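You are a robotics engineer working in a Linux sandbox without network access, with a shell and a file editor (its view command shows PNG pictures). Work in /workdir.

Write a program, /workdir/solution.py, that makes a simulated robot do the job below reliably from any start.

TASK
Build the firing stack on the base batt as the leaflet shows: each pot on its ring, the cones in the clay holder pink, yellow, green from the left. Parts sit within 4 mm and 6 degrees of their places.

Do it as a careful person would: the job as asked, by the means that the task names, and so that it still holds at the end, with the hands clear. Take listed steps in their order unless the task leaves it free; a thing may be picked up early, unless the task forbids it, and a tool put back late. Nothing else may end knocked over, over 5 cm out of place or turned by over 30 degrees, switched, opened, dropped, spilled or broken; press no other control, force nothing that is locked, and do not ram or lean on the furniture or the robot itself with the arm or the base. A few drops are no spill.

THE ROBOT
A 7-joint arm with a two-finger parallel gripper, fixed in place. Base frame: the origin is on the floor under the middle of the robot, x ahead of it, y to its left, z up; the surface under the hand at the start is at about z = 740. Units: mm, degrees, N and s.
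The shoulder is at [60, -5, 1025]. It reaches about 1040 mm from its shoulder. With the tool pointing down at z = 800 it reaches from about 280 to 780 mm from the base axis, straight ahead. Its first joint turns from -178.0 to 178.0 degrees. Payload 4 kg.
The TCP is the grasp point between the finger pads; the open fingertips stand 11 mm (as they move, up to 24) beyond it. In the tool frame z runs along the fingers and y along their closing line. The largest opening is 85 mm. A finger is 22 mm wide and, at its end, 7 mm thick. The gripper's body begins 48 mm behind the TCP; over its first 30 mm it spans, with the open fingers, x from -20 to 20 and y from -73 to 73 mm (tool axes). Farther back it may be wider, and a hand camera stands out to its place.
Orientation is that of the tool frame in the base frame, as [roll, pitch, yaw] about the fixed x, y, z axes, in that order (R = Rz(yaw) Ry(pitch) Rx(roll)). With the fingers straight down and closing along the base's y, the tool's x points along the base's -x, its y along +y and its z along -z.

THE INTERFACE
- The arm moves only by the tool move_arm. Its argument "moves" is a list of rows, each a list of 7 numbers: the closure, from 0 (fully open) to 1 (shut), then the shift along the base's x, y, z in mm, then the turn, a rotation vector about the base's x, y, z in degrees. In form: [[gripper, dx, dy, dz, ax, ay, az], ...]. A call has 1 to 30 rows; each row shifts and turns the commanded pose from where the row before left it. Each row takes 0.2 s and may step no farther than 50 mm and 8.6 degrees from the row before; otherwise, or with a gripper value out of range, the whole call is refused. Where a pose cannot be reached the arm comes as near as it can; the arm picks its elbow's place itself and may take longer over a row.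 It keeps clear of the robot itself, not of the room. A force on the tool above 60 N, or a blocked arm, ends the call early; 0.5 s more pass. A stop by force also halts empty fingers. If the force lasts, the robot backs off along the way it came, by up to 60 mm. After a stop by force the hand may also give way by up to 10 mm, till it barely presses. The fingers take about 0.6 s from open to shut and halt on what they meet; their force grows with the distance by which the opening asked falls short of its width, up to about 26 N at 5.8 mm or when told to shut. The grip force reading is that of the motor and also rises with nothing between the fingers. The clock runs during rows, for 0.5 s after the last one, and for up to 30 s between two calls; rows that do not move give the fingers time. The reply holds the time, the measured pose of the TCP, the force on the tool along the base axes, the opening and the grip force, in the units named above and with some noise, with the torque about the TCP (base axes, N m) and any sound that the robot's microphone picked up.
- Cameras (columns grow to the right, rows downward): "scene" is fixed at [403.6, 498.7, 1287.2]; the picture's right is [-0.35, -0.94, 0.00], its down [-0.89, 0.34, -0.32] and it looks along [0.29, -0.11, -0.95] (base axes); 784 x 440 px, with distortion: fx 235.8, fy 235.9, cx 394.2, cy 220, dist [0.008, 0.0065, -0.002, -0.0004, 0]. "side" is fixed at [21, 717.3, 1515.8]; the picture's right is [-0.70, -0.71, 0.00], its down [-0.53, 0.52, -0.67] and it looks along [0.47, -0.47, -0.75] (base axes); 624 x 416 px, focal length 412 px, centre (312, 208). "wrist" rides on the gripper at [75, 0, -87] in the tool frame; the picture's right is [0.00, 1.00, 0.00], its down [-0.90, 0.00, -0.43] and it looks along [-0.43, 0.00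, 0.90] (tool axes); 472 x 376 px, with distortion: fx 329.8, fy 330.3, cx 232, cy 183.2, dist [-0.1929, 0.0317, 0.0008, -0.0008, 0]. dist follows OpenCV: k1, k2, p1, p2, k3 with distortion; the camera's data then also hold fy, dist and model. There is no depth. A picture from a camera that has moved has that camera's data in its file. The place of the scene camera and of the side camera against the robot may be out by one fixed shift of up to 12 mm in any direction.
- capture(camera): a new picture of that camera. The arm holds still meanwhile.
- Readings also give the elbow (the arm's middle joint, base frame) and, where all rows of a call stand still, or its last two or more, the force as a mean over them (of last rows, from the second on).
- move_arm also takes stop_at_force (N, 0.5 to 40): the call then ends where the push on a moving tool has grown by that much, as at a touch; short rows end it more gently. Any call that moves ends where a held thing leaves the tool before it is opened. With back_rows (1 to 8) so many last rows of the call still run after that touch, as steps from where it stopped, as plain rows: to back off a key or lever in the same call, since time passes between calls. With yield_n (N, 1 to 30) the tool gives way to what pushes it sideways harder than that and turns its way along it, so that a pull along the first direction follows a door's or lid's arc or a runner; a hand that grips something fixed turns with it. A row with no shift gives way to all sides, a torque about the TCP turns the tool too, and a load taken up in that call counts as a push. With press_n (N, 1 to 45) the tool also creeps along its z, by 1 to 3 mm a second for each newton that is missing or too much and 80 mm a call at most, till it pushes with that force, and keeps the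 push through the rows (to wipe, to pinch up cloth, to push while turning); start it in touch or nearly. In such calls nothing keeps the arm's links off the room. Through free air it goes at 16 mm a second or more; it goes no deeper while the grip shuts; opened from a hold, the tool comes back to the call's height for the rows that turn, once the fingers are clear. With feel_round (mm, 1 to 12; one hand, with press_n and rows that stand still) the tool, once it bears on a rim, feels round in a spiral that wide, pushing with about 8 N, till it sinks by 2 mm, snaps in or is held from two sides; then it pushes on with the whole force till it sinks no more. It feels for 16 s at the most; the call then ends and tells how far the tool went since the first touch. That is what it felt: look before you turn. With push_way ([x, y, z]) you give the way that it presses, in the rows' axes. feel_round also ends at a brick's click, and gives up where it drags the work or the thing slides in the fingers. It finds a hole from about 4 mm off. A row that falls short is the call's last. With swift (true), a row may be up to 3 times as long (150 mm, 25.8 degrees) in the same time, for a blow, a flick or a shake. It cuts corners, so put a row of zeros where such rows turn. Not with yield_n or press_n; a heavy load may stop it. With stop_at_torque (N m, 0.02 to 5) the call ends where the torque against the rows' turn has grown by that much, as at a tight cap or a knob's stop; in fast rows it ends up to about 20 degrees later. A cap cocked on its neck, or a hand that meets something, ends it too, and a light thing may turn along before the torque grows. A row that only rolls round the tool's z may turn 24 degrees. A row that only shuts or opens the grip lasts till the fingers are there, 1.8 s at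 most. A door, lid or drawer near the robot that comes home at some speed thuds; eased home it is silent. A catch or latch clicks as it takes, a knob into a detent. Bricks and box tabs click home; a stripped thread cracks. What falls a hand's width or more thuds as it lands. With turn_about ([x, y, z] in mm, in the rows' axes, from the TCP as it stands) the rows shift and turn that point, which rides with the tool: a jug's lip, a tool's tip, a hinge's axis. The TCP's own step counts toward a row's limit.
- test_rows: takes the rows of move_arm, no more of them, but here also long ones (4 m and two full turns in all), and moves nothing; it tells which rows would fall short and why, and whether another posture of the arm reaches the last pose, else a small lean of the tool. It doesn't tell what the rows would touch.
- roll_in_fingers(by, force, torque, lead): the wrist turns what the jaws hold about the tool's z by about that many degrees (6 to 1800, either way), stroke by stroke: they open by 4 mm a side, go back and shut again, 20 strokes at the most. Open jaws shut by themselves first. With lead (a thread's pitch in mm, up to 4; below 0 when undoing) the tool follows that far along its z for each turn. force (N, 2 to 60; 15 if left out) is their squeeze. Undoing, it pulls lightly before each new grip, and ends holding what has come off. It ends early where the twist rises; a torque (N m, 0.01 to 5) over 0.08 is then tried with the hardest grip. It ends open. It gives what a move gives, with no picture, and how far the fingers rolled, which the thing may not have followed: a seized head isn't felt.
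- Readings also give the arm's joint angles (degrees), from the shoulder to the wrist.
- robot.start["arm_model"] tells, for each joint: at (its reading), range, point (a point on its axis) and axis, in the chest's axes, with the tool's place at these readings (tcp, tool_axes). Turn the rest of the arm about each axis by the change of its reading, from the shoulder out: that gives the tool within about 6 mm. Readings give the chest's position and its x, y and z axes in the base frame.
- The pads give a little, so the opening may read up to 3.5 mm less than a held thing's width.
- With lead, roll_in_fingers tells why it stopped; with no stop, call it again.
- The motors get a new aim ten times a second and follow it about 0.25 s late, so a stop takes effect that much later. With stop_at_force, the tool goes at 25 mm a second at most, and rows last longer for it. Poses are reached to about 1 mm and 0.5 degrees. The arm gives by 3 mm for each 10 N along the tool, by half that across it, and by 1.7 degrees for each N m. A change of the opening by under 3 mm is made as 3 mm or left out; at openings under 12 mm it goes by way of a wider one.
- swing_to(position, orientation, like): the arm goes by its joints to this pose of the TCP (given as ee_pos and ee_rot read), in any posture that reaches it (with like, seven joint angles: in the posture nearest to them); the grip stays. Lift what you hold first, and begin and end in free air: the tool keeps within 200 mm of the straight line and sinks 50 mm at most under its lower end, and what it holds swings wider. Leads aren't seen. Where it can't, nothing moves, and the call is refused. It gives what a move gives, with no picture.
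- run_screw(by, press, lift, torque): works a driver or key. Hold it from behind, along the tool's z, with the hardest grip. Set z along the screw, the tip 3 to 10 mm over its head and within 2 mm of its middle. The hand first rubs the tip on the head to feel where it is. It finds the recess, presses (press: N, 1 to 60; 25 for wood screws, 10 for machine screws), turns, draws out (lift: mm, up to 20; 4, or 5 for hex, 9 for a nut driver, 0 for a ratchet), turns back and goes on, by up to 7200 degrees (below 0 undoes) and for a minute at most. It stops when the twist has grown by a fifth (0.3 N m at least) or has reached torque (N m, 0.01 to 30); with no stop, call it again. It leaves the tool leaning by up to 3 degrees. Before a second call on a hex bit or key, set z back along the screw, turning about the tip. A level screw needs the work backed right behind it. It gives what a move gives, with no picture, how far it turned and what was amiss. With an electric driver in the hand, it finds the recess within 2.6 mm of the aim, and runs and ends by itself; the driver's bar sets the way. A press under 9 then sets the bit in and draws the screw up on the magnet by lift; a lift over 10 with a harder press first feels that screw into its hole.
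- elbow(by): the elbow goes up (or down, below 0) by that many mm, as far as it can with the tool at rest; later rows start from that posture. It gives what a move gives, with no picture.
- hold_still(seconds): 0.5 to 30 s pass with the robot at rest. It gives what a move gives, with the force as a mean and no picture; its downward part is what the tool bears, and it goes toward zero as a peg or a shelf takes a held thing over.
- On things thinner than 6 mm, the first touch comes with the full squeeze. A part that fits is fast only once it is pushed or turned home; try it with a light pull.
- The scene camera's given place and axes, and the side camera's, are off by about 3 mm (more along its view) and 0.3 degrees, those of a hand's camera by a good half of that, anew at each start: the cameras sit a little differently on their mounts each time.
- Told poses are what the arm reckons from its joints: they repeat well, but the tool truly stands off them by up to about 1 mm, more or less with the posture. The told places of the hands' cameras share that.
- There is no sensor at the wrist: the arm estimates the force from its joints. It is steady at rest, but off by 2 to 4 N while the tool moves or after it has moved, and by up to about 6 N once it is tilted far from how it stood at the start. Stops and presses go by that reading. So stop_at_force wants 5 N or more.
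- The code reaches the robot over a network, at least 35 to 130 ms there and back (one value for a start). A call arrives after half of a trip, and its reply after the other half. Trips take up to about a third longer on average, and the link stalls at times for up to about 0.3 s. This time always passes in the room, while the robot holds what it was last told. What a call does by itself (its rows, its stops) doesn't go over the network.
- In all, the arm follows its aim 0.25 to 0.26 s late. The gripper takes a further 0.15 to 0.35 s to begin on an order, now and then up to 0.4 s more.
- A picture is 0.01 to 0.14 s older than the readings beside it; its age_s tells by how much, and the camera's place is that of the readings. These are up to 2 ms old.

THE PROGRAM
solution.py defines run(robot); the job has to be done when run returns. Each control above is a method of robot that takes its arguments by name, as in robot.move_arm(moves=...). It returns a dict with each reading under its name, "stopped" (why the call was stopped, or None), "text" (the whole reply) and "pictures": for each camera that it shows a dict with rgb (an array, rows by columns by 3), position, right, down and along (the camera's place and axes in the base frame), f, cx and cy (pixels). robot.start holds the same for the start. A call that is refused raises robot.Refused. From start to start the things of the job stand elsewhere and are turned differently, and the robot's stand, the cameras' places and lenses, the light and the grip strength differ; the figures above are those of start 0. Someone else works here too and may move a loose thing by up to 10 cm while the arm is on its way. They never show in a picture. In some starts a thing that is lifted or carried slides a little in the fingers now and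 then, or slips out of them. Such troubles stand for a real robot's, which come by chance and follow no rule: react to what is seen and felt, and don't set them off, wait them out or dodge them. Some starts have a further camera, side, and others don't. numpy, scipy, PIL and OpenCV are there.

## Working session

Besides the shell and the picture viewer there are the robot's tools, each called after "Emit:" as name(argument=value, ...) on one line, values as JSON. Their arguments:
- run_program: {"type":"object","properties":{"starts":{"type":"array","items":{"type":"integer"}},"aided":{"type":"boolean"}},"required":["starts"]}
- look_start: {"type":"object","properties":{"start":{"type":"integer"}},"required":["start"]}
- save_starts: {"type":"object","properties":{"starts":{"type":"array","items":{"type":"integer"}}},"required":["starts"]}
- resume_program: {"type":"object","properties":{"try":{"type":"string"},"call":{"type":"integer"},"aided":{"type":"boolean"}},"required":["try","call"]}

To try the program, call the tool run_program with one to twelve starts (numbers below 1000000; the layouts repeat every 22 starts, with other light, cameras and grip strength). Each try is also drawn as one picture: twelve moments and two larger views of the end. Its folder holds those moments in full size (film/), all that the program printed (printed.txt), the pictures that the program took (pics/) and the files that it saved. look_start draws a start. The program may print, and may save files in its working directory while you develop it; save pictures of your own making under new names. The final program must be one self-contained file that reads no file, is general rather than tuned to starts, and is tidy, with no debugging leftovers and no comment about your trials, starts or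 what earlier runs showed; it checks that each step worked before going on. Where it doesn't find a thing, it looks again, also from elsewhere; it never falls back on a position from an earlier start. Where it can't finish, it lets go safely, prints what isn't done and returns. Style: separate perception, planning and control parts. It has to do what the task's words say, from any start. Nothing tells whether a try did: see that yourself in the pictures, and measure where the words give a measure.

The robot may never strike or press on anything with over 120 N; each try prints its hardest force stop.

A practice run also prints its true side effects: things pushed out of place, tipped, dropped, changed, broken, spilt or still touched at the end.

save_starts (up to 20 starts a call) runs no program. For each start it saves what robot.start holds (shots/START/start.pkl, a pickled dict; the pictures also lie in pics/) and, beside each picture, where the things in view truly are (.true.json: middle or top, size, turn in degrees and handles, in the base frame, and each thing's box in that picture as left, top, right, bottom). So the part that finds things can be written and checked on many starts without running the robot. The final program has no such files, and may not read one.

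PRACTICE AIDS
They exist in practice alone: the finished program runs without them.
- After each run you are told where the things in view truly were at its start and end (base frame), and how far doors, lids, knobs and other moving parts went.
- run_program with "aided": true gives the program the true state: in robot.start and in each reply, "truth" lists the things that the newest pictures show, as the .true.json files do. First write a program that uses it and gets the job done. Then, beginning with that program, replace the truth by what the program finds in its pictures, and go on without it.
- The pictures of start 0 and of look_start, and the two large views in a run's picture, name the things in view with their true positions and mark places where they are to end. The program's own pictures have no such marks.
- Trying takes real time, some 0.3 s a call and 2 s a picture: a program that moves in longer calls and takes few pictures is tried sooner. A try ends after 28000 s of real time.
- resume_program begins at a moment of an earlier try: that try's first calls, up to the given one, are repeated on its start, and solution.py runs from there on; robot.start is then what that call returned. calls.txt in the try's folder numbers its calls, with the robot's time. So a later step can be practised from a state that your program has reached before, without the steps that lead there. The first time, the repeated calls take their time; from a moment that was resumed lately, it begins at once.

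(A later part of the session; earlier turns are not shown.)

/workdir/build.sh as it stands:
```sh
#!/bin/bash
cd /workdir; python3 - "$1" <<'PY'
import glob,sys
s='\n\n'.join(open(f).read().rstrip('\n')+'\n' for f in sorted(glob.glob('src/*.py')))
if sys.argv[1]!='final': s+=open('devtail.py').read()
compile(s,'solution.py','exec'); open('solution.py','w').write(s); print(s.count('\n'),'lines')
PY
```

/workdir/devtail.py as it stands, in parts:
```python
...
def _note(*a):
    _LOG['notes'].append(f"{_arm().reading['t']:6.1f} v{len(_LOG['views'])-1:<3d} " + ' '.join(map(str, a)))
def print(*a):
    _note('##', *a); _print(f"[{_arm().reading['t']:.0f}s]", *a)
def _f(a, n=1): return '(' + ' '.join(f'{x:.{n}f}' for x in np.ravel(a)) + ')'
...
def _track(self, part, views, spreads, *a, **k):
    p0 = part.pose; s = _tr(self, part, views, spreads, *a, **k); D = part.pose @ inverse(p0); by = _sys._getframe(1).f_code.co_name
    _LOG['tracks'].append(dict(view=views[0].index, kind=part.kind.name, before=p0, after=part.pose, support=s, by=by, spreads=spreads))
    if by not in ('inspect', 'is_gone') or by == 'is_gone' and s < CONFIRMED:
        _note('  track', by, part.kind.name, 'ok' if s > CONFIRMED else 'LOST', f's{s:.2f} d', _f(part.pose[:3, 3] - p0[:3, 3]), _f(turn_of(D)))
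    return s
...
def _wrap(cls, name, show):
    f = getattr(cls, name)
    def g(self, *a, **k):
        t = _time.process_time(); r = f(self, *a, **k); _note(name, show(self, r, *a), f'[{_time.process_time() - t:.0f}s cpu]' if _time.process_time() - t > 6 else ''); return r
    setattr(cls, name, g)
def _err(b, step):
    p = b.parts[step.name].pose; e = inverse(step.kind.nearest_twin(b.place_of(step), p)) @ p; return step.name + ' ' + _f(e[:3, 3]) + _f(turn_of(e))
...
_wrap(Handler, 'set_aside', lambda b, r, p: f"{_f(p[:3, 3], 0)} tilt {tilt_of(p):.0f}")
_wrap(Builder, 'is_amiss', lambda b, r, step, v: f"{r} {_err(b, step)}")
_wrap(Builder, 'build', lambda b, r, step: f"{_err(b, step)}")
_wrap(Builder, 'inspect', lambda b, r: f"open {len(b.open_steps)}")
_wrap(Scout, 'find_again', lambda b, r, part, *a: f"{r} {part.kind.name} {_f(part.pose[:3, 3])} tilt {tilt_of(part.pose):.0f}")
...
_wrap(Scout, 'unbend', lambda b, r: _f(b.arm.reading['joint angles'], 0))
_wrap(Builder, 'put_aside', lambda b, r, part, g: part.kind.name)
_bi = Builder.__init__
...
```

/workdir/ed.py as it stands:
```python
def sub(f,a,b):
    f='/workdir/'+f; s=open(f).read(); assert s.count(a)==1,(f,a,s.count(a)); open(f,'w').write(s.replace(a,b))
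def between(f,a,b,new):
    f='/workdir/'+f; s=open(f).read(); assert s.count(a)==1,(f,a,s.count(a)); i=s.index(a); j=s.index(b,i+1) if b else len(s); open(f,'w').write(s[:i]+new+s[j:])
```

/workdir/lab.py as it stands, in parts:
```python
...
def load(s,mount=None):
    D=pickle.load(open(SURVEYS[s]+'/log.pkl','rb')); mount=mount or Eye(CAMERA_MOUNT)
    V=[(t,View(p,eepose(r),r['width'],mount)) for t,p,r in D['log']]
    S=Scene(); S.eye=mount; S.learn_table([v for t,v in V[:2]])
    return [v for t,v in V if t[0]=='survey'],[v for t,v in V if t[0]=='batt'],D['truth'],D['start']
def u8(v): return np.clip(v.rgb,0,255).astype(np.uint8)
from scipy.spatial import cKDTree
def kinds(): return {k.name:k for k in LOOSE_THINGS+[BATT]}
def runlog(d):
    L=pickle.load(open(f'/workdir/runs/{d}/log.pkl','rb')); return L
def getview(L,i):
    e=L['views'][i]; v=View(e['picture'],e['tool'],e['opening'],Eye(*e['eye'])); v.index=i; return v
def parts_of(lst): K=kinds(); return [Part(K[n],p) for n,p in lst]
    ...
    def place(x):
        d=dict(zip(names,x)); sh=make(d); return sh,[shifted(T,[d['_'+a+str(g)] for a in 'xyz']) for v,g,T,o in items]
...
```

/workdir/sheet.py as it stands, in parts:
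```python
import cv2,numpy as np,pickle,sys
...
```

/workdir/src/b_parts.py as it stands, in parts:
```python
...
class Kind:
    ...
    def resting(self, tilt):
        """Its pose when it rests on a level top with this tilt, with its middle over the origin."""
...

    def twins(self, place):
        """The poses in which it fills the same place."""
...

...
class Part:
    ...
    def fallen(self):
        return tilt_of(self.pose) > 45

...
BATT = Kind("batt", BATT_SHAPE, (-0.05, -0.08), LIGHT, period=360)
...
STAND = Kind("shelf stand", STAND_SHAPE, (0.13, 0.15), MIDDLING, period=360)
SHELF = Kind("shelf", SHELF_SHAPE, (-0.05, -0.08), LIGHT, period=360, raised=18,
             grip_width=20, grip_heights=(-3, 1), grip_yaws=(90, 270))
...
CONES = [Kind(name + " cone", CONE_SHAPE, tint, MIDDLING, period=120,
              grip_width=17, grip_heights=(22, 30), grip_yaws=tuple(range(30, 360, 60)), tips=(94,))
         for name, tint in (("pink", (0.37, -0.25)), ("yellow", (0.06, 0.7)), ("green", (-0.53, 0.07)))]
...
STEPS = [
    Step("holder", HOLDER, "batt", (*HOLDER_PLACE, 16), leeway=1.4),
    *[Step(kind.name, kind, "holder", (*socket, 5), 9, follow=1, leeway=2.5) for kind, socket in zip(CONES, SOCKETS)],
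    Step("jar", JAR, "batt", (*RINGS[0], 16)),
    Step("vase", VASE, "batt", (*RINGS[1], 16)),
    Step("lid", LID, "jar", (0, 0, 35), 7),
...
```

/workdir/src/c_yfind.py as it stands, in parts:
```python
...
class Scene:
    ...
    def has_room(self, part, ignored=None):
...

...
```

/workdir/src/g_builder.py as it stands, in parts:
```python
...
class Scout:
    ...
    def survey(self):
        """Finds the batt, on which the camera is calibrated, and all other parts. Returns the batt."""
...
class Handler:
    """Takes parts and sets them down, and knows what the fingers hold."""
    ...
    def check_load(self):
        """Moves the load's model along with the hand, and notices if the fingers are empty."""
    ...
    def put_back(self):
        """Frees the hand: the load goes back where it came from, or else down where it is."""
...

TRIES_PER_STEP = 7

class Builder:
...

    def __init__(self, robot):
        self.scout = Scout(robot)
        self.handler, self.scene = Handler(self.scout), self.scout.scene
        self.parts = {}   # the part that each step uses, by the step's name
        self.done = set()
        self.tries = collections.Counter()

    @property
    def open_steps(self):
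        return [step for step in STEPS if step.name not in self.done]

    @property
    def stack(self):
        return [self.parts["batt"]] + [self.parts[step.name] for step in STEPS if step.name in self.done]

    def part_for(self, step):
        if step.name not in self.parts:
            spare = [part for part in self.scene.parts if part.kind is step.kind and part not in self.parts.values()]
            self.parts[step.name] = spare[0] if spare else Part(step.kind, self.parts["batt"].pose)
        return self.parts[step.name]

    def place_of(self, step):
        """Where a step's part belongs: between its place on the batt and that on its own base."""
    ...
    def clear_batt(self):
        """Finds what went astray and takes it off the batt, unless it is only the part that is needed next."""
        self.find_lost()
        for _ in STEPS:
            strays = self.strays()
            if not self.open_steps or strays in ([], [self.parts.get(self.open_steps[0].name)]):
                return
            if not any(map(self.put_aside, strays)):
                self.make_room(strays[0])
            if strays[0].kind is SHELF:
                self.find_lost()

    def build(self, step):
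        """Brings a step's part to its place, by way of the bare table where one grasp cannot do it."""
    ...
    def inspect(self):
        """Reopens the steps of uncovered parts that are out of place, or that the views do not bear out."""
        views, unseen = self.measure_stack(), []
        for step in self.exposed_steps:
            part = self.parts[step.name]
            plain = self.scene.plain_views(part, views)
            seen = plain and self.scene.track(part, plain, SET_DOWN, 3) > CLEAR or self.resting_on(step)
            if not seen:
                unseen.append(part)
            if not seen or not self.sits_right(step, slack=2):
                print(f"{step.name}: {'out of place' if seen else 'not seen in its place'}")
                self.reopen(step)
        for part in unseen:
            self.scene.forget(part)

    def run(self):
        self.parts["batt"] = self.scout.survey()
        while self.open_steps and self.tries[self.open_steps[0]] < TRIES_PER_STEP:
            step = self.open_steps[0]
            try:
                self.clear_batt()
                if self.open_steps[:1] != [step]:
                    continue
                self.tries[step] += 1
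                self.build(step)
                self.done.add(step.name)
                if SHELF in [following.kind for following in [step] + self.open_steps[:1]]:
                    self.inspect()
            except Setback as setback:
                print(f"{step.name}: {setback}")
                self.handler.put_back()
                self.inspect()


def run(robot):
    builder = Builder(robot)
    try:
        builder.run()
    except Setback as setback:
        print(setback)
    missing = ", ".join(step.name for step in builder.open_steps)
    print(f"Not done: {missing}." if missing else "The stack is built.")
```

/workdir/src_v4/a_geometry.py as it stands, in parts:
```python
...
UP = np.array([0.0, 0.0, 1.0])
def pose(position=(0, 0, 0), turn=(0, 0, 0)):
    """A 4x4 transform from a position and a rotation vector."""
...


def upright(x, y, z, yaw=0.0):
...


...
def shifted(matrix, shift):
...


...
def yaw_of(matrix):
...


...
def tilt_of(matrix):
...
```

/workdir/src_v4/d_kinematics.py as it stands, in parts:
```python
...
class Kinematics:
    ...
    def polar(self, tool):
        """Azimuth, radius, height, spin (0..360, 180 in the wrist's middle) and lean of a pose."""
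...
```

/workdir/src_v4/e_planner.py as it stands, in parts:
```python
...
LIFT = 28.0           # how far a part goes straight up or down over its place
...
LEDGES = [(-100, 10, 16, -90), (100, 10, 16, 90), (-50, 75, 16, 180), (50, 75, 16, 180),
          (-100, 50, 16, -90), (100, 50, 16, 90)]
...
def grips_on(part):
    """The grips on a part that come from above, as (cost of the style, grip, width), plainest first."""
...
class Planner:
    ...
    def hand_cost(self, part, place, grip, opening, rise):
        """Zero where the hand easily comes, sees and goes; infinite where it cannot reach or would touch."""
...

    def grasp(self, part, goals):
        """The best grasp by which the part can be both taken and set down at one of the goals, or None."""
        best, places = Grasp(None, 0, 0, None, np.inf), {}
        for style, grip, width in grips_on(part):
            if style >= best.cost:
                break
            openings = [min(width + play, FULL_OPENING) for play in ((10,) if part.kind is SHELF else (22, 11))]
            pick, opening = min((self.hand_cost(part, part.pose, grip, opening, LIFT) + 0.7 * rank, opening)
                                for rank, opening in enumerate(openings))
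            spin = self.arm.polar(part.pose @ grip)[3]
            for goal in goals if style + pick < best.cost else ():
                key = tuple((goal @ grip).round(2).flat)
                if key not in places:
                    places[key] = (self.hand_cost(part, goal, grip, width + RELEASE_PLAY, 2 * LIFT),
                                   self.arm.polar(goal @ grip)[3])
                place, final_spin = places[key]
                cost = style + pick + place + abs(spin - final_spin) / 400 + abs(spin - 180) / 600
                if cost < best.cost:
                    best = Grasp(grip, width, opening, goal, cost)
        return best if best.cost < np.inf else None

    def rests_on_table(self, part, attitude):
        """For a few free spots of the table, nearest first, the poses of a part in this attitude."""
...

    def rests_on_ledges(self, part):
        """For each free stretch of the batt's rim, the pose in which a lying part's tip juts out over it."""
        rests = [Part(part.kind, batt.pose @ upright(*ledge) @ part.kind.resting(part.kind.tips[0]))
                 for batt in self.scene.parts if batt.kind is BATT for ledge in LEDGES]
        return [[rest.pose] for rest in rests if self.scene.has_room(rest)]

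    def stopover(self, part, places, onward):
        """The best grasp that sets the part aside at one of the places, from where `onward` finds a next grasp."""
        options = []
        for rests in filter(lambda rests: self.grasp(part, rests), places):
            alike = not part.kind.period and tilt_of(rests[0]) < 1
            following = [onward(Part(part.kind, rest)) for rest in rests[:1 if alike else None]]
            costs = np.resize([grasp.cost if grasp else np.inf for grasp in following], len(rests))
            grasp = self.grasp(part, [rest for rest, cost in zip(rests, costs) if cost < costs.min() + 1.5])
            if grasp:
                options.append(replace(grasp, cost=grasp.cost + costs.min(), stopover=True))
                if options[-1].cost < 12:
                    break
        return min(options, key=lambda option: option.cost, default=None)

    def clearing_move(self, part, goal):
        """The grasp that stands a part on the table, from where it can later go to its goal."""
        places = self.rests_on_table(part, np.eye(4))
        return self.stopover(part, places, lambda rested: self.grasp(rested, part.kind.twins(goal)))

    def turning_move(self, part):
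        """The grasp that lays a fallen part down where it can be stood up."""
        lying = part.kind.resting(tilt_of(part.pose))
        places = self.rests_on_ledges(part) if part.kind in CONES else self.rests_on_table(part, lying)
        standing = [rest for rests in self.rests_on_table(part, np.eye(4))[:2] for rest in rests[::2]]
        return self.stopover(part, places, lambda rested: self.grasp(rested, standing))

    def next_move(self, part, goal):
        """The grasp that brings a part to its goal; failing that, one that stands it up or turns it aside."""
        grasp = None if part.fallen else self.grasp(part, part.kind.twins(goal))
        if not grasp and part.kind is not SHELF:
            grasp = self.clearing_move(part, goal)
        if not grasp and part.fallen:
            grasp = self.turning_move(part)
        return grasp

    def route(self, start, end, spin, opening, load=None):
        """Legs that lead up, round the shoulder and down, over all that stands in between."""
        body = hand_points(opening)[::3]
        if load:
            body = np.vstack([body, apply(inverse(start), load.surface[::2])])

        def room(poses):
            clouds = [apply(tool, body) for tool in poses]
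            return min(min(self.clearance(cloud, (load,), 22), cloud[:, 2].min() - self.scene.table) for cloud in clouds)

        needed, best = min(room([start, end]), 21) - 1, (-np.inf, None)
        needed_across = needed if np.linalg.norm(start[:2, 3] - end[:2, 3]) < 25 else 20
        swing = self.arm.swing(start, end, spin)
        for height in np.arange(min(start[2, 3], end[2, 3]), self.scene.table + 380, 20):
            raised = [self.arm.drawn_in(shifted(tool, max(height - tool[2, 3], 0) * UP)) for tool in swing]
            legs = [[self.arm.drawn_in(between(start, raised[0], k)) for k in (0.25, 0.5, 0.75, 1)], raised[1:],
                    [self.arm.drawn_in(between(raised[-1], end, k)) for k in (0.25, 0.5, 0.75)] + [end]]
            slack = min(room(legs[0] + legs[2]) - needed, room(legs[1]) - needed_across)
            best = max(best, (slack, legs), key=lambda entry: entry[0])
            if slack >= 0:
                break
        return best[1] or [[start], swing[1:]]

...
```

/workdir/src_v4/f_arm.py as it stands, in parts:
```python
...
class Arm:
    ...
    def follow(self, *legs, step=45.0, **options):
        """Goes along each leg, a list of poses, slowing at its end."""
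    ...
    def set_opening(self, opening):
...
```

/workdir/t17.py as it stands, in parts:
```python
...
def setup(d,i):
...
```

```bash
cd /workdir && python3 - <<'E'
from ed import *
G='src/g_builder.py'
sub(G,'TRIES_PER_STEP = 7','TRIES_PER_STEP, SETBACKS_IN_ALL = 7, 25')
sub(G,'''    @property
    def stack(self):''','''    @property
    def exposed_steps(self):
        """The finished steps whose parts no shelf covers, latest first."""
        finished = [step for step in reversed(STEPS) if step.name in self.done]
        return list(itertools.takewhile(lambda step: step.kind is not SHELF, finished)) or finished[:1]

    @property
    def stack(self):''')
sub(G,'if not self.open_steps or strays in (','if strays in (')
between(G,'''    def run(self):''','''

def run(robot)''','''    def advance(self):
        """Does the first open step, and inspects the stack before and after a shelf covers it."""
        self.clear_batt()
        step = self.open_steps[0]
        self.tries[step] += 1
        self.build(step)
        self.done.add(step.name)
        if SHELF in [following.kind for following in [step] + self.open_steps[:1]]:
            self.inspect()

    def run(self):
        self.parts["batt"], setbacks = self.scout.survey(), 0
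        while self.open_steps and self.tries[self.open_steps[0]] < TRIES_PER_STEP and setbacks < SETBACKS_IN_ALL:
            try:
                self.advance()
            except Setback as setback:
                print(f"Setback: {setback}.")
                setbacks += 1
                self.handler.put_back()
                self.inspect()
''')
sub(G,'''                print(f"{step.name}: {'out of place' if seen else 'not seen in its place'}")''','''                print(f"Inspection: the {step.name} is {'out of place' if seen else 'not seen clearly'}.")''')
sub('src/b_parts.py','return tilt_of(self.pose) > 45','return bool(self.kind.tips) and tilt_of(self.pose) > 45')
E_='src/e_planner.py'
sub(E_,'''    def grasp(self, part, goals):
        """The best grasp by which the part can be both taken and set down at one of the goals, or None."""''','''    def grasp(self, part, start, goals):
        """The best grasp by which the part can be both taken at `start` and set down at one of the goals, or None."""''')
sub(E_,'in grips_on(part):','in grips_on(Part(part.kind, start)):')
sub(E_,'self.hand_cost(part, part.pose, grip, opening, LIFT)','self.hand_cost(part, start, grip, opening, LIFT)')
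sub(E_,'spin = self.arm.polar(part.pose @ grip)[3]','spin = self.arm.polar(start @ grip)[3]')
between(E_,'''    def rests_on_ledges''','''    def route(''','''    def rests_on_ledges(self, part):
        """For each free stretch of the batt's rim, the pose in which a lying part's tip juts out over it."""
        rests = [batt.pose @ upright(*ledge) @ part.kind.resting(part.kind.tips[0])
                 for batt in self.scene.parts if batt.kind is BATT for ledge in LEDGES]
        return [[rest] for rest in rests if self.scene.has_room(Part(part.kind, rest))]

    def rests_on_stands(self):
        """For each empty stand, the pose of a shelf on it."""
        rests = [shifted(stand.pose, SHELF.raised * UP) for stand in self.scene.parts if stand.kind is STAND]
        return [[rest] for rest in rests if self.scene.has_room(Part(SHELF, rest))]

    def stopover(self, part, places, goals):
        """The best grasp that sets the part aside at one of the places, from where it can go on to one of the goals."""
        options = []
        for rests in filter(lambda rests: self.grasp(part, part.pose, rests), places):
            alike = not part.kind.period and tilt_of(rests[0]) < 1
            following = [self.grasp(part, rest, goals or [rest]) for rest in rests[:1 if alike else None]]
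            costs = np.resize([grasp.cost if grasp else np.inf for grasp in following], len(rests))
            grasp = self.grasp(part, part.pose, [rest for rest, cost in zip(rests, costs) if cost < costs.min() + 1.5])
            if grasp:
                options.append(replace(grasp, cost=grasp.cost + costs.min(), stopover=True))
                if options[-1].cost < 12:
                    break
        return min(options, key=lambda option: option.cost, default=None)

    def turning_move(self, part):
        """The grasp that lays a fallen part down where it can be stood up."""
        lying = part.kind.resting(tilt_of(part.pose))
        places = self.rests_on_ledges(part) if part.kind in CONES else self.rests_on_table(part, lying)
        standing = [rest for rests in self.rests_on_table(part, np.eye(4))[:2] for rest in rests[::2]]
        return self.stopover(part, places, standing)

    def next_move(self, part, goal):
        """The grasp that brings a part to its goal; failing that, or with no goal, one that stands it aside."""
        goals = [] if goal is None else part.kind.twins(goal)
        grasp = self.grasp(part, part.pose, goals) if goals and not part.fallen else None
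        if not grasp:
            places = self.rests_on_stands() if part.kind is SHELF else self.rests_on_table(part, np.eye(4))
            grasp = self.stopover(part, places, goals)
        if not grasp and part.fallen:
            grasp = self.turning_move(part)
        return grasp

''')
D='devtail.py'
sub(D,"if by not in ('inspect', 'is_gone') or","if by not in ('measure_stack', 'is_gone') or")
sub(D,'''_wrap(Builder, 'is_amiss', lambda b, r, step, v: f"{r} {_err(b, step)}")\n''','''_wrap(Scout, 'verify', lambda b, r, kind, g: f"{kind.name} s{r[0]:.2f} " + (f"{_f(r[1][:3, 3])} tilt {tilt_of(r[1]):.0f} yaw {yaw_of(r[1]):.0f}" if r[1] is not None else ''))
_wrap(Scene, 'examine', lambda b, r, part, v: f"{part.kind.name} s{r:.2f} {_f(part.middle)} tilt {tilt_of(part.pose):.0f}")
_wrap(Builder, 'make_room', lambda b, r, part: part.kind.name)\n''')
sub(D,'''lambda b, r: f"open {len(b.open_steps)}")''','''lambda b, r: f"open {len(b.open_steps)} " + ' '.join(_err(b, s) for s in b.exposed_steps))''')
sub(D,"lambda b, r, part, g: part.kind.name)","lambda b, r, part: f'{r} {part.kind.name}')")
E
cat > faults3.py <<'E'

# ---------------- development only: deliberate drops over the stack
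_ca = Handler.carry
_RNG = {}
def _carry(self, place, height):
    arm, part = self.arm, self.load
    if not _RNG:
        _RNG['r'] = r = np.random.default_rng(int(abs(_B[0].parts['batt'].pose[0, 3]) * 100))
        _RNG['todo'] = set(_DROPS(r))
    b = _B[0]; name = [n for n, p in b.parts.items() if p is part]
    if name and name[0] in _RNG['todo'] and np.linalg.norm(place[:2, 3] - b.parts['batt'].pose[:2, 3]) < 110:
        _RNG['todo'].remove(name[0]); r = _RNG['r']
        legs = self.planner.route(arm.aim, shifted(place, height * UP) @ self.grip, arm.spin, arm.width, part)
        far = r.uniform(20, 130 if part.kind is SHELF else 90)
        k = next(i for i, t in enumerate(legs[1]) if np.linalg.norm(t[:2, 3] - legs[1][-1][:2, 3]) <= far)
        arm.follow(legs[0], legs[1][:k + 1])
        _note('DROP', name[0], f'{far:.0f} mm before')
        arm.set_opening(arm.width + 10); arm.follow([shifted(arm.aim, 50 * UP)]); arm.set_opening(0)
        self.check_load()
    _ca(self, place, height)
Handler.carry = _carry
E
./build.sh; python3 - <<'E'
from t17 import *
L,S,K,P=setup('031_start770019',110)
S.parts=parts_of([(n,p) for n,p in pickle.load(open('wreck.pkl','rb')) if n!='shelf stand'])
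E
sed -i 's/for k in LOOSE_THINGS+\[BATT\]/for k in LOOSE_THINGS+[BATT,STAND]/' lab.py; python3 t40.py | head -8
```

```text
1930 lines
[('shelf', array([252., 564., 763.])), ('tall prop', array([306., 347., 804.])), ('tall prop', array([424., 231., 804.]))]
shelf [([270.0, 547.0, 794.0], 0), ([513.0, 348.0, 776.0], 0)] 9
    0.35 [281. 538. 798.] -39 0 5
    0.71 [513. 351. 770.] -56 13 0
tall prop [([435.0, 385.0, 769.0], 90), ([365.0, 350.0, 769.0], 90), ([617.0, 312.0, 740.0], 0)] 6
    0.26 [410. 370. 769.] 107 90 5
    0.26 [410. 370. 769.] 107 90 6
    0.24 [605. 324. 784.] 17 48 2
```

```bash
cd /workdir && ./build.sh && cat faults3.py >> solution.py && echo "_DROPS = lambda r: ['lower shelf', 'top shelf']" >> solution.py
```

```text
1930 lines
```

Emit:
run_program(starts=[4402,770019,2203,2205], aided=true)

```text
start 4402: the program ran to its end; ended at 2428 s after 1156 calls; force stops 0; side effects: load short broken; picture: runs/032_start4402/film.png
truly, at the start (base frame, mm): base batt middle [555.0, -309.0, 752.0], turned -142.0 degrees; tall kiln prop middle [417.0, -272.0, 787.0], turned -147.0 degrees; tall kiln prop middle [662.0, -204.0, 787.0], turned -44.0 degrees; tall kiln prop middle [753.0, -13.0, 787.0], turned 98.0 degrees; short kiln prop middle [410.0, -416.0, 773.0], turned -77.0 degrees; short kiln prop middle [270.0, -442.0, 773.0], turned -31.0 degrees; short kiln prop middle [491.0, -192.0, 773.0], turned -121.0 degrees; slotted shelf middle [856.0, -134.0, 762.0], turned -139.0 degrees; slotted shelf middle [467.0, -561.0, 762.0], turned -140.0 degrees; cone holder middle [647.0, -496.0, 747.0], turned -40.0 degrees; firing cone middle [755.0, -428.0, 769.0], turned 25.0 degrees; firing cone middle [725.0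, -259.0, 769.0], turned 147.0 degrees; firing cone middle [803.0, -363.0, 769.0], turned -121.0 degrees; salt jar middle [624.0, -113.0, 761.0], turned -132.0 degrees; salt jar lid middle [685.0, -58.0, 753.0], turned 65.0 degrees; bud vase middle [285.0, -610.0, 773.0], turned -134.0 degrees
truly, at the end (base frame, mm): base batt middle [555.0, -309.0, 752.0], turned -142.0 degrees; tall kiln prop middle [455.0, -315.0, 803.0], turned -140.0 degrees; tall kiln prop middle [590.0, -354.0, 803.0], turned -67.0 degrees; tall kiln prop middle [586.0, -213.0, 803.0], turned 77.0 degrees; short kiln prop middle [590.0, -355.0, 875.0], turned -54.0 degrees; short kiln prop middle [585.0, -214.0, 875.0], turned 6.0 degrees; short kiln prop middle [18765.0, -1221.0, -59970.0], turned -110.0 degrees; slotted shelf middle [556.0, -310.0, 838.0], turned -142.0 degrees; slotted shelf middle [397.0, -220.0, 744.0], turned -148.0 degrees; cone holder middle [525.0, -270.0, 763.0], turned -142.0 degrees; firing cone middle [544.0, -250.0, 790.0], turned 98.0 degrees; firing cone middle [525.0, -270.0, 790.0], turned -141.0 degrees; firing cone middle [500.0, -284.0, 790.0], turned -22.0 degrees; salt jar middle [622.0, -287.0, 777.0], turned -115.0 degrees; salt jar lid middle [623.0, -287.0, 804.0], turned 45.0 degrees; bud vase middle [518.0, -368.0, 789.0], turned -96.0 degrees
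[312s] Setback: the shelf slipped out of the fingers.
[321s] Inspection: the lid is not seen clearly.
[321s] Inspection: the jar is not seen clearly.
[437s] Setback: the fingers missed the jar.
[459s] Setback: the jar has moved.
[727s] Setback: the shelf slipped out of the fingers.
[735s] Inspection: the right short prop is not seen clearly.
[1020s] Setback: the short prop was not found.
[1298s] Setback: the short prop was not found.
[1576s] Setback: the short prop was not found.
[1857s] Setback: the short prop was not found.
[2110s] Setback: the short prop was not found.
[2415s] Setback: the short prop was not found.
[2428s] Not done: right short prop, top shelf.

start 770019: the program ran to its end; ended at 7269 s after 3827 calls; force stops 0; side effects: none; picture: runs/032_start770019/film.png
truly, at the start (base frame, mm): base batt middle [405.0, 330.0, 752.0], turned -44.0 degrees; tall kiln prop middle [302.0, 215.0, 787.0], turned -15.0 degrees; tall kiln prop middle [258.0, 271.0, 787.0], turned -53.0 degrees; tall kiln prop middle [286.0, 403.0, 787.0], turned 136.0 degrees; short kiln prop middle [525.0, -21.0, 773.0], turned -108.0 degrees; short kiln prop middle [778.0, 28.0, 773.0], turned 95.0 degrees; short kiln prop middle [382.0, 193.0, 773.0], turned -77.0 degrees; slotted shelf middle [253.0, 563.0, 762.0], turned -39.0 degrees; slotted shelf middle [679.0, 214.0, 762.0], turned -57.0 degrees; cone holder middle [561.0, 359.0, 747.0], turned -69.0 degrees; firing cone middle [489.0, 497.0, 769.0], turned -147.0 degrees; firing cone middle [339.0, 453.0, 769.0], turned -166.0 degrees; firing cone middle [353.0, 628.0, 769.0], turned -39.0 degrees; salt jar middle [-1.0, 554.0, 761.0], turned 62.0 degrees; salt jar lid middle [126.0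, 417.0, 753.0], turned -90.0 degrees; bud vase middle [640.0, -60.0, 773.0], turned -88.0 degrees
truly, at the end (base frame, mm): base batt middle [405.0, 330.0, 752.0], turned -44.0 degrees; tall kiln prop middle [445.0, 370.0, 803.0], turned -17.0 degrees; tall kiln prop middle [425.0, 230.0, 803.0], turned -70.0 degrees; tall kiln prop middle [306.0, 346.0, 803.0], turned 137.0 degrees; short kiln prop middle [205.0, 405.0, 773.0], turned -33.0 degrees; short kiln prop middle [425.0, 231.0, 875.0], turned 127.0 degrees; short kiln prop middle [445.0, 370.0, 875.0], turned -58.0 degrees; slotted shelf middle [322.0, 449.0, 809.0], turned -44.0 degrees; slotted shelf middle [406.0, 328.0, 838.0], turned -44.0 degrees; cone holder middle [371.0, 295.0, 763.0], turned -44.0 degrees; firing cone middle [348.0, 311.0, 790.0], turned -164.0 degrees; firing cone middle [369.0, 290.0, 790.0], turned -164.0 degrees; firing cone middle [392.0, 273.0, 790.0], turned -44.0 degrees; salt jar middle [375.0, 393.0, 777.0], turned 21.0 degrees; salt jar lid middle [375.0, 393.0, 804.0], turned -119.0 degrees; bud vase middle [469.0, 301.0, 789.0], turned -60.0 degrees
[315s] Setback: the shelf slipped out of the fingers.
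[324s] Inspection: the vase is not seen clearly.
[666s] Setback: the shelf slipped out of the fingers.
[674s] Inspection: the left short prop is not seen clearly.
[674s] Inspection: the bowl is not seen clearly.
[674s] Inspection: the dish is not seen clearly.
[1017s] Setback: the bowl does not stay in place.
[1299s] Setback: the bowl does not stay in place.
[1580s] Setback: the bowl does not stay in place.
[1857s] Setback: the bowl does not stay in place.
[2136s] Setback: the bowl does not stay in place.
[2418s] Setback: the bowl does not stay in place.
[2707s] Setback: the bowl does not stay in place.
[2996s] Setback: the bowl does not stay in place.
[3294s] Setback: the bowl does not stay in place.
[3571s] Setback: the bowl does not stay in place.
[3854s] Setback: the bowl does not stay in place.
[4172s] Setback: the bowl does not stay in place.
[4458s] Setback: the bowl does not stay in place.
[4725s] Setback: the bowl does not stay in place.
[5032s] Setback: the bowl does not stay in place.
[5317s] Setback: the bowl does not stay in place.
[5589s] Setback: the bowl does not stay in place.
[5875s] Setback: the bowl does not stay in place.
[6147s] Setback: the bowl does not stay in place.
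[6418s] Setback: the bowl does not stay in place.
[6700s] Setback: the bowl does not stay in place.
[6974s] Setback: the bowl does not stay in place.
[7262s] Setback: the bowl does not stay in place.
[7269s] Not done: dish, bowl, left short prop, top shelf.

start 2203: the program ran to its end; ended at 2389 s after 1379 calls; force stops 0; side effects: none; picture: runs/032_start2203/film.png
truly, at the start (base frame, mm): base batt middle [468.0, -159.0, 752.0], turned -130.0 degrees; tall kiln prop middle [386.0, -30.0, 787.0], turned -138.0 degrees; tall kiln prop middle [667.0, 42.0, 787.0], turned 10.0 degrees; tall kiln prop middle [855.0, -4.0, 787.0], turned 115.0 degrees; short kiln prop middle [533.0, -394.0, 773.0], turned -4.0 degrees; short kiln prop middle [342.0, -281.0, 773.0], turned 108.0 degrees; short kiln prop middle [206.0, -363.0, 773.0], turned -57.0 degrees; slotted shelf middle [721.0, -77.0, 762.0], turned -135.0 degrees; slotted shelf middle [360.0, -455.0, 762.0], turned -117.0 degrees; cone holder middle [500.0, -325.0, 747.0], turned -131.0 degrees; firing cone middle [624.0, -329.0, 769.0], turned 2.0 degrees; firing cone middle [627.0, -209.0, 769.0], turned -137.0 degrees; firing cone middle [667.0, -263.0, 769.0], turned -72.0 degrees; salt jar middle [654.0, 145.0, 761.0], turned 119.0 degrees; salt jar lid middle [543.0, 93.0, 753.0], turned 150.0 degrees; bud vase middle [71.0, -448.0, 773.0], turned 112.0 degrees
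truly, at the end (base frame, mm): base batt middle [469.0, -159.0, 752.0], turned -130.0 degrees; tall kiln prop middle [512.0, -196.0, 803.0], turned 115.0 degrees; tall kiln prop middle [372.0, -186.0, 803.0], turned -15.0 degrees; tall kiln prop middle [478.0, -59.0, 803.0], turned 165.0 degrees; short kiln prop middle [372.0, -187.0, 875.0], turned -105.0 degrees; short kiln prop middle [512.0, -196.0, 875.0], turned 2.0 degrees; short kiln prop middle [479.0, -59.0, 875.0], turned 16.0 degrees; slotted shelf middle [469.0, -159.0, 896.0], turned -130.0 degrees; slotted shelf middle [469.0, -160.0, 838.0], turned -130.0 degrees; cone holder middle [431.0, -129.0, 763.0], turned -130.0 degrees; firing cone middle [448.0, -101.0, 790.0], turned -10.0 degrees; firing cone middle [431.0, -128.0, 790.0], turned -130.0 degrees; firing cone middle [411.0, -148.0, 790.0], turned -10.0 degrees; salt jar middle [530.0, -124.0, 777.0], turned 92.0 degrees; salt jar lid middle [530.0, -124.0, 804.0], turned 155.0 degrees; bud vase middle [444.0, -225.0, 789.0], turned -165.0 degrees
[212s] Setback: the lid has moved.
[360s] Setback: the shelf slipped out of the fingers.
[368s] Inspection: the back tall prop is not seen clearly.
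[368s] Inspection: the lid is not seen clearly.
[368s] Inspection: the vase is not seen clearly.
[368s] Inspection: the jar is not seen clearly.
[368s] Inspection: the green cone is not seen clearly.
[368s] Inspection: the yellow cone is not seen clearly.
[368s] Inspection: the pink cone is not seen clearly.
[368s] Inspection: the holder is not seen clearly.
[1153s] Setback: the shelf slipped out of the fingers.
[1161s] Inspection: the back short prop is not seen clearly.
[1161s] Inspection: the right short prop is not seen clearly.
[1161s] Inspection: the bowl is not seen clearly.
[1161s] Inspection: the cup is not seen clearly.
[1161s] Inspection: the dish is not seen clearly.
[1860s] Setback: the dish was not found.
[1872s] Inspection: the lower shelf is not seen clearly.
[2388s] The stack is built.

start 2205: the program ran to its end; ended at 4674 s after 2083 calls; force stops 0; side effects: none; picture: runs/032_start2205/film.png
truly, at the start (base frame, mm): base batt middle [286.0, -527.0, 752.0], turned -178.0 degrees; tall kiln prop middle [370.0, -748.0, 787.0], turned 138.0 degrees; tall kiln prop middle [270.0, -409.0, 787.0], turned 151.0 degrees; tall kiln prop middle [601.0, -463.0, 787.0], turned -137.0 degrees; short kiln prop middle [197.0, -408.0, 773.0], turned -93.0 degrees; short kiln prop middle [-14.0, -346.0, 773.0], turned -167.0 degrees; short kiln prop middle [38.0, -408.0, 773.0], turned -107.0 degrees; slotted shelf middle [603.0, -615.0, 762.0], turned -158.0 degrees; slotted shelf middle [41.0, -622.0, 762.0], turned 179.0 degrees; cone holder middle [209.0, -696.0, 747.0], turned -148.0 degrees; firing cone middle [315.0, -648.0, 769.0], turned 180.0 degrees; firing cone middle [446.0, -720.0, 769.0], turned -112.0 degrees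; firing cone middle [355.0, -648.0, 769.0], turned 180.0 degrees; salt jar middle [731.0, -378.0, 761.0], turned -94.0 degrees; salt jar lid middle [675.0, -453.0, 753.0], turned -174.0 degrees; bud vase middle [132.0, -424.0, 773.0], turned -26.0 degrees
truly, at the end (base frame, mm): base batt middle [286.0, -527.0, 752.0], turned -178.0 degrees; tall kiln prop middle [363.0, -378.0, 787.0], turned 174.0 degrees; tall kiln prop middle [462.0, -502.0, 787.0], turned 153.0 degrees; tall kiln prop middle [195.0, -416.0, 754.0], turned 131.0 degrees; short kiln prop middle [173.0, -367.0, 754.0], turned -161.0 degrees; short kiln prop middle [-14.0, -346.0, 773.0], turned -167.0 degrees; short kiln prop middle [38.0, -408.0, 773.0], turned -107.0 degrees; slotted shelf middle [603.0, -615.0, 762.0], turned -158.0 degrees; slotted shelf middle [41.0, -622.0, 762.0], turned 179.0 degrees; cone holder middle [285.0, -478.0, 763.0], turned -177.0 degrees; firing cone middle [316.0, -476.0, 790.0], turned -178.0 degrees; firing cone middle [285.0, -479.0, 790.0], turned -178.0 degrees; firing cone middle [258.0, -475.0, 790.0], turned -57.0 degrees; salt jar middle [353.0, -549.0, 777.0], turned -124.0 degrees; salt jar lid middle [353.0, -549.0, 804.0], turned 158.0 degrees; bud vase middle [87.0, -477.0, 773.0], turned -39.0 degrees
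[321s] Setback: the shelf slipped out of the fingers.
[330s] Inspection: the back tall prop is not seen clearly.
[330s] Inspection: the right tall prop is not seen clearly.
[330s] Inspection: the vase is not seen clearly.
[330s] Inspection: the green cone is not seen clearly.
[330s] Inspection: the yellow cone is not seen clearly.
[330s] Inspection: the pink cone is not seen clearly.
[330s] Inspection: the holder is not seen clearly.
[818s] Setback: the fingers missed the tall prop.
[827s] Inspection: the left tall prop is not seen clearly.
[827s] Inspection: the yellow cone is not seen clearly.
[827s] Inspection: the pink cone is not seen clearly.
[827s] Inspection: the holder is not seen clearly.
[1212s] Setback: the hand met something on its way to the tall prop.
[1221s] Inspection: the yellow cone is not seen clearly.
[1516s] Setback: the hand met something on its way to the tall prop.
[1524s] Inspection: the yellow cone is not seen clearly.
[1929s] Setback: the tall prop was not found.
[1950s] Inspection: the yellow cone is not seen clearly.
[2384s] Setback: the green cone was not found.
[2398s] Inspection: the yellow cone is not seen clearly.
[2868s] Setback: the green cone was not found.
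[2879s] Inspection: the yellow cone is not seen clearly.
[3360s] Setback: the green cone was not found.
[3372s] Inspection: the yellow cone is not seen clearly.
[3837s] Setback: the green cone was not found.
[3851s] Inspection: the yellow cone is not seen clearly.
[4264s] Setback: the green cone was not found.
[4660s] Setback: the green cone was not found.
[4674s] Not done: green cone, vase, left tall prop, right tall prop, back tall prop, lower shelf, dish, cup, bowl, left short prop, right short prop, back short prop, top shelf.
```

```bash
cd /workdir && grep -v "  track sight\|  stack ok\|track locate\|track take" runs/032_start770019/notes.txt | sed -n '/DROP top/,+75p' | cut -c1-150 | grep -v "track inspect\|examine"
```

```text
 659.2 v181 DROP top shelf 124 mm before
 665.6 v181 ## Setback: the shelf slipped out of the fingers.
 674.5 v183 ## Inspection: the left short prop is not seen clearly.
 674.5 v183 ## Inspection: the bowl is not seen clearly.
 674.5 v183 ## Inspection: the dish is not seen clearly.
 674.5 v183 inspect open 4 back short prop (1.1 -1.4 0.9)(0.1 -0.1 0.0) right short prop (-0.4 0.2 0.6)(-0.1 0.0 0.0) cup (0.7 0.7 0.3)(0.2 -0.2 0.0) 
 674.5 v183 verify shelf s0.00  
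 683.4 v186 search shelf [] [16s cpu]
 683.4 v186 verify shelf s0.00  
 737.2 v200 search shelf [] [28s cpu]
 737.2 v200 verify shelf s0.00  
 737.2 v200 find_again False shelf (354.6 441.4 997.1) tilt 0 [45s cpu]
 772.4 v202 verify short prop s0.57 (304.5 345.2 846.6) tilt 15 yaw -44 
 772.4 v202 find_again True short prop (304.5 345.2 846.6) tilt 15 
 778.4 v204 verify bowl s0.22 (383.3 377.7 847.6) tilt 0 yaw -43 
 790.2 v207 search bowl [('(400 354 856)', 55), ('(387 370 843)', 0)] [9s cpu]
 818.8 v211 verify bowl s0.39 (401.2 353.9 863.0) tilt 59 yaw -144 [13s cpu]
 818.8 v211 find_again True bowl (401.2 353.9 863.0) tilt 59 [27s cpu]
 828.8 v213 verify dish s0.16 (384.2 378.5 842.0) tilt 0 yaw -43 
 840.5 v216 search dish [('(450 669 740)', 0)] 
 847.6 v218 verify dish s0.21 (446.3 681.6 740.0) tilt 0 yaw -0 
 883.8 v230 search dish [('(483 838 740)', 0), ('(764 606 740)', 0), ('(903 459 740)', 0)] 
 892.4 v232 verify dish s0.06 (779.4 -277.6 740.0) tilt 0 yaw 0 
 892.4 v232 find_again False dish (373.0 392.2 843.6) tilt 0 [14s cpu]
 892.4 v232 stopover short prop (np.float64(0.0), '(205 405 740)') 
 903.0 v233   track approach short prop ok s0.58 d (-0.5 -0.4 -0.0) (0.0 -0.0 -0.2)
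 910.2 v235 take short prop w 26.9 cost 0.0 lean 0 polar (56 412 921 186) q (20 27 -59 115 48 51 -44) STOPOVER 
 917.6 v236   move STOP stopped in row 12: the force on the tool changed left (0.3 -0.4 -13.3) F (-1.7 0.3 -0.5) w 26.9 
 920.7 v237   track set_aside short prop ok s0.74 d (0.1 0.2 -0.5) (0.1 0.2 0.0)
 920.7 v237 set_aside (205 405 740) tilt 0 
 920.7 v237 put_aside True short prop 
 920.7 v237 stopover bowl (np.float64(2.0), '(405 580 740)') 
 924.8 v238   track approach bowl ok s0.50 d (1.0 0.4 -0.1) (0.0 0.0 1.3)
 924.8 v238   track is_gone cone rack LOST s0.17 d (0.0 0.0 0.0) (-0.0 -0.0 0.0)
 924.8 v238 verify cone rack s0.00  
 933.5 v241 search cone rack [('(452 460 740)', 0)] 
 940.4 v243 verify cone rack s0.76 (452.3 459.6 740.4) tilt 0 yaw 135 
 940.4 v243 find_again True cone rack (452.3 459.6 740.4) tilt 0 
 940.4 v243 stopover bowl (np.float64(1.7), '(405 580 740)') 
 943.9 v244   track approach bowl ok s0.49 d (-0.4 -0.3 0.0) (0.0 0.0 -1.0)
 943.9 v244   track is_gone cone rack LOST s0.17 d (0.0 0.0 0.0) (-0.0 -0.0 0.0)
 943.9 v244 verify cone rack s0.00  
 952.6 v247 search cone rack [('(453 460 740)', 0), ('(424 488 740)', 0), ('(481 431 740)', 0)] 
 959.4 v249 verify cone rack s0.75 (452.4 459.8 740.4) tilt 0 yaw 135 
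 959.4 v249 find_again True cone rack (452.4 459.8 740.4) tilt 0 
 959.4 v249 stopover bowl (np.float64(2.0), '(405 580 740)') 
 963.0 v250   track approach bowl ok s0.51 d (0.4 0.2 -0.0) (0.0 0.0 0.5)
 963.0 v250   track is_gone cone rack LOST s0.17 d (0.0 0.0 0.0) (-0.0 -0.0 -0.0)
 963.0 v250 verify cone rack s0.00  
 971.7 v253 search cone rack [('(452 460 740)', 0), ('(481 431 740)', 0)] 
 978.5 v255 verify cone rack s0.76 (452.5 459.7 740.4) tilt 0 yaw 135 
 978.5 v255 find_again True cone rack (452.5 459.7 740.4) tilt 0 
 978.5 v255 stopover bowl (np.float64(1.9), '(405 580 740)') 
 982.0 v256   track approach bowl ok s0.53 d (0.1 0.2 -0.0) (0.0 0.0 0.2)
 982.0 v256   track is_gone cone rack LOST s0.19 d (0.0 0.0 0.0) (0.0 0.0 0.0)
 982.0 v256 verify cone rack s0.00  
 990.8 v259 search cone rack [('(452 460 740)', 0), ('(481 431 740)', 0)] 
 997.6 v261 verify cone rack s0.74 (452.5 459.7 740.2) tilt 0 yaw 135 
 997.6 v261 find_again True cone rack (452.5 459.7 740.2) tilt 0 
```

```bash
cd /workdir && grep -v "  track sight\|  stack ok\|track locate\|track take" runs/032_start2205/notes.txt | sed -n '/DROP lower/,+210p' | cut -c1-150 | grep -v "track inspect\|examine\| search \|verify\|stopover\|Inspection"
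```

```text
 315.0 v88  DROP lower shelf 93 mm before
 321.3 v88  ## Setback: the shelf slipped out of the fingers.
 329.8 v90  inspect open 15 left tall prop (1.2 -0.4 1.7)(0.1 -0.1 0.0) lid (0.2 -0.4 0.4)(0.1 0.6 -0.0) jar (0.8 -1.1 1.1)(-0.5 -1.0 -0.0) 
 423.4 v109 find_again False shelf (211.8 -569.3 936.9) tilt 0 [49s cpu]
 474.9 v118 find_again True tall prop (367.7 -466.6 739.8) tilt 0 [14s cpu]
 505.4 v125 find_again True tall prop (191.0 -458.5 771.7) tilt 102 [11s cpu]
 553.9 v140 find_again False vase (220.8 -553.6 756.5) tilt 0 [12s cpu]
 627.6 v159 find_again False green cone (255.8 -475.3 761.5) tilt 1 [18s cpu]
 668.1 v168 find_again True yellow cone (283.0 -476.1 763.0) tilt 2 [18s cpu]
 680.1 v170 find_again True pink cone (314.5 -472.8 762.4) tilt 1 
 685.9 v172 find_again True cone holder (284.7 -478.0 755.8) tilt 0 [9s cpu]
 700.2 v173   track approach tall prop ok s0.94 d (-6.8 8.0 0.0) (0.0 -0.0 0.0)
 708.4 v174   track approach tall prop ok s0.59 d (6.4 -7.3 -0.0) (0.0 -0.0 -3.0)
 718.2 v175   track approach tall prop ok s0.77 d (1.8 -1.3 -0.0) (0.0 -0.0 0.0)
 718.2 v175   track is_gone short prop LOST s0.05 d (0.0 0.0 0.0) (-0.0 -0.0 0.0)
 769.8 v184 find_again True short prop (193.0 -395.3 755.7) tilt 90 [30s cpu]
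 784.5 v185   track approach tall prop ok s0.89 d (-1.2 0.7 0.0) (-0.0 0.0 -0.0)
 791.6 v187 take tall prop w 26.7 cost 3.1 lean 0 polar (-57 559 842 189) q (-82 56 -52 77 45 68 -22) STOPOVER 
 800.6 v188   move STOP stopped in row 13: the force on the tool changed left (0.2 0.7 -9.5) F (0.0 -0.2 -0.5) w 26.7 
 803.8 v189   track set_aside tall prop ok s0.64 d (1.5 -1.0 2.8) (-0.4 -0.4 -0.0)
 803.8 v189 set_aside (361 -377 740) tilt 0 
 803.8 v189 put_aside True tall prop [43s cpu]
 809.8 v190   track approach tall prop ok s0.81 d (0.5 2.6 -0.3) (0.0 -0.0 -1.0)
 818.2 v191 ## Setback: the fingers missed the tall prop.
 827.0 v193 inspect open 16 lid (0.5 -0.5 0.2)(0.1 0.4 -0.0) jar (0.8 -1.1 1.1)(-0.5 -1.0 -0.0) 
 917.6 v212 find_again False shelf (211.8 -569.3 936.9) tilt 0 [46s cpu]
 960.0 v219 find_again True tall prop (158.9 -445.7 753.5) tilt 90 [10s cpu]
1009.4 v234 find_again False vase (220.8 -553.6 756.5) tilt 0 [12s cpu]
1092.3 v255 find_again False green cone (255.8 -475.3 761.5) tilt 1 [24s cpu]
1102.8 v257 find_again True yellow cone (283.3 -476.0 763.1) tilt 2 
1113.1 v259 find_again True pink cone (314.5 -473.0 763.7) tilt 1 
1118.8 v261 find_again True cone holder (284.7 -478.0 756.0) tilt 0 [9s cpu]
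1134.2 v262   track approach tall prop LOST s0.15 d (0.0 0.0 0.0) (0.0 -0.0 0.0)
1198.4 v279 find_again True tall prop (289.0 -585.0 756.0) tilt 0 [19s cpu]
1206.7 v280   track approach tall prop ok s0.53 d (-0.1 0.6 0.0) (-0.0 0.0 -0.0)
1209.8 v280   move STOP stopped in row 10: the force on the tool changed left (-0.2 1.1 -27.2) F (0.4 -1.7 2.4) w 49.5 
1212.4 v280 ## Setback: the hand met something on its way to the tall prop.
1221.2 v282 inspect open 14 lid (0.3 -0.5 0.3)(0.1 0.5 -0.0) jar (0.8 -1.0 1.2)(-0.4 -1.0 -0.0) pink cone (-0.5 -0.5 1.2)(-0.6 -0.7 1.8) holder (-0.5 
1330.7 v301 find_again False shelf (211.8 -569.3 936.9) tilt 0 [66s cpu]
1400.9 v318 find_again False vase (220.8 -553.6 756.5) tilt 0 [14s cpu]
1486.6 v339 find_again False green cone (255.8 -475.3 761.5) tilt 1 [27s cpu]
1500.2 v341 find_again True yellow cone (284.1 -476.3 760.8) tilt 0 
1509.9 v342   track approach tall prop ok s0.52 d (-1.4 -0.9 0.0) (-0.0 -0.0 0.0)
1513.1 v342   move STOP stopped in row 10: the force on the tool changed left (-0.4 -0.0 -23.9) F (1.2 -1.2 0.3) w 49.5 
1515.6 v342 ## Setback: the hand met something on its way to the tall prop.
1524.1 v344 inspect open 14 lid (0.3 -0.3 0.5)(0.1 0.5 -0.0) jar (0.8 -1.0 1.4)(-0.4 -1.0 -0.0) pink cone (-0.1 -0.5 0.9)(-0.4 -0.7 -0.4) holder (-0.5
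1641.5 v363 find_again False shelf (211.8 -569.3 936.9) tilt 0 [76s cpu]
```

```bash
cd /workdir && python3 - <<'E'
from lab import *
ims=[]
for d,ii in (('032_start770019',(184,185,186)),('032_start2205',(91,92,93))):
    L=runlog(d); ims.append(np.hstack([u8(getview(L,i)) for i in ii]))
    for t in L['views'][ii[-1]]['truth']:
        if 'shelf' in t['name'] or 'batt' in t['name'] or t['tilt']>3: print(t['name'],t['centre'],t['yaw'],t['tilt'])
cv2.imwrite('v/a.png',np.vstack(ims)[...,::-1])
E
grep "search shelf\|examine shelf\|verify shelf\|DROP" runs/032_start2205/notes.txt | head -14 | cut -c1-140;  grep "search shelf\|examine shelf\|verify shelf\|DROP" runs/032_start2203/notes.txt runs/032_start4402/notes.txt -h| head -34 | cut -c1-140
```

```text
base batt [405.0, 330.0, 752.0] -44.0 0
short kiln prop [296.0, 342.0, 877.0] -47.0 16
slotted shelf [322.0, 448.0, 809.0] -44.0 42
slotted shelf [406.0, 328.0, 838.0] -44.0 0
base batt [286.0, -527.0, 752.0] -178.0 0
tall kiln prop [215.0, -419.0, 760.0] 146.0 102
short kiln prop [182.0, -364.0, 754.0] -161.0 90
slotted shelf [603.0, -615.0, 762.0] -158.0 0
slotted shelf [196.0, -553.0, 805.0] -170.0 38
 315.0 v88  DROP lower shelf 93 mm before
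 329.8 v90  verify shelf s0.00  
 338.6 v93  search shelf [('(241 -858 776)', 0)] [8s cpu]
 352.7 v95  examine shelf s0.25 (243.5 -871.7 779.7) tilt 0 [12s cpu]
 352.7 v95  verify shelf s0.25 (243.5 -871.7 775.7) tilt 0 yaw -1 [12s cpu]
 399.7 v107 search shelf [('(593 -613 776)', 0)] [17s cpu]
 423.4 v109 examine shelf s0.23 (599.2 -614.5 779.8) tilt 0 [11s cpu]
 423.4 v109 verify shelf s0.23 (599.2 -614.5 775.8) tilt 0 yaw -158 [12s cpu]
 827.0 v193 verify shelf s0.00  
 835.6 v196 search shelf [('(241 -858 776)', 0)] [7s cpu]
 848.7 v198 examine shelf s0.23 (243.2 -871.6 779.8) tilt 0 [12s cpu]
 848.7 v198 verify shelf s0.23 (243.2 -871.6 775.8) tilt 0 yaw 179 [12s cpu]
 895.3 v210 search shelf [('(593 -614 776)', 0)] [14s cpu]
 917.6 v212 examine shelf s0.22 (601.6 -613.4 779.8) tilt 0 [12s cpu]
 353.5 v102 DROP lower shelf 92 mm before
 368.3 v104 verify shelf s0.00  
 377.0 v107 search shelf [('(499 -272 758)', 0)] [9s cpu]
 392.0 v109 examine shelf s0.79 (498.7 -271.8 769.4) tilt 14 
 392.0 v109 verify shelf s0.79 (498.3 -271.0 765.5) tilt 14 yaw -137 
1146.8 v302 DROP top shelf 114 mm before
1161.3 v304 verify shelf s0.00  
1170.3 v307 search shelf [('(610 -204 756)', 0)] [15s cpu]
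1190.9 v309 examine shelf s0.73 (609.7 -204.4 758.4) tilt 3 
1190.9 v309 verify shelf s0.73 (609.6 -204.3 754.5) tilt 3 yaw -119 
1974.3 v487 examine shelf s0.61 (460.6 -154.2 846.5) tilt 7 
1974.3 v487 verify shelf s0.61 (461.0 -154.5 842.6) tilt 7 yaw -130 
 305.8 v88  DROP lower shelf 85 mm before
 320.6 v90  verify shelf s0.00  
 329.4 v93  search shelf [('(909 -450 776)', 0), ('(903 -492 740)', 0), ('(696 -251 776)', 0)] [9s cpu]
 344.6 v95  examine shelf s0.72 (695.0 -252.4 785.7) tilt 24 
 344.6 v95  verify shelf s0.72 (693.8 -253.5 782.0) tilt 24 yaw -137 
 720.4 v195 DROP top shelf 32 mm before
 735.0 v197 verify shelf s0.00  
 743.9 v200 search shelf [('(401 -228 740)', 0)] [15s cpu]
 765.3 v202 examine shelf s0.91 (397.4 -220.7 744.4) tilt 0 
 765.3 v202 verify shelf s0.91 (397.4 -220.7 740.4) tilt 0 yaw -148 
```

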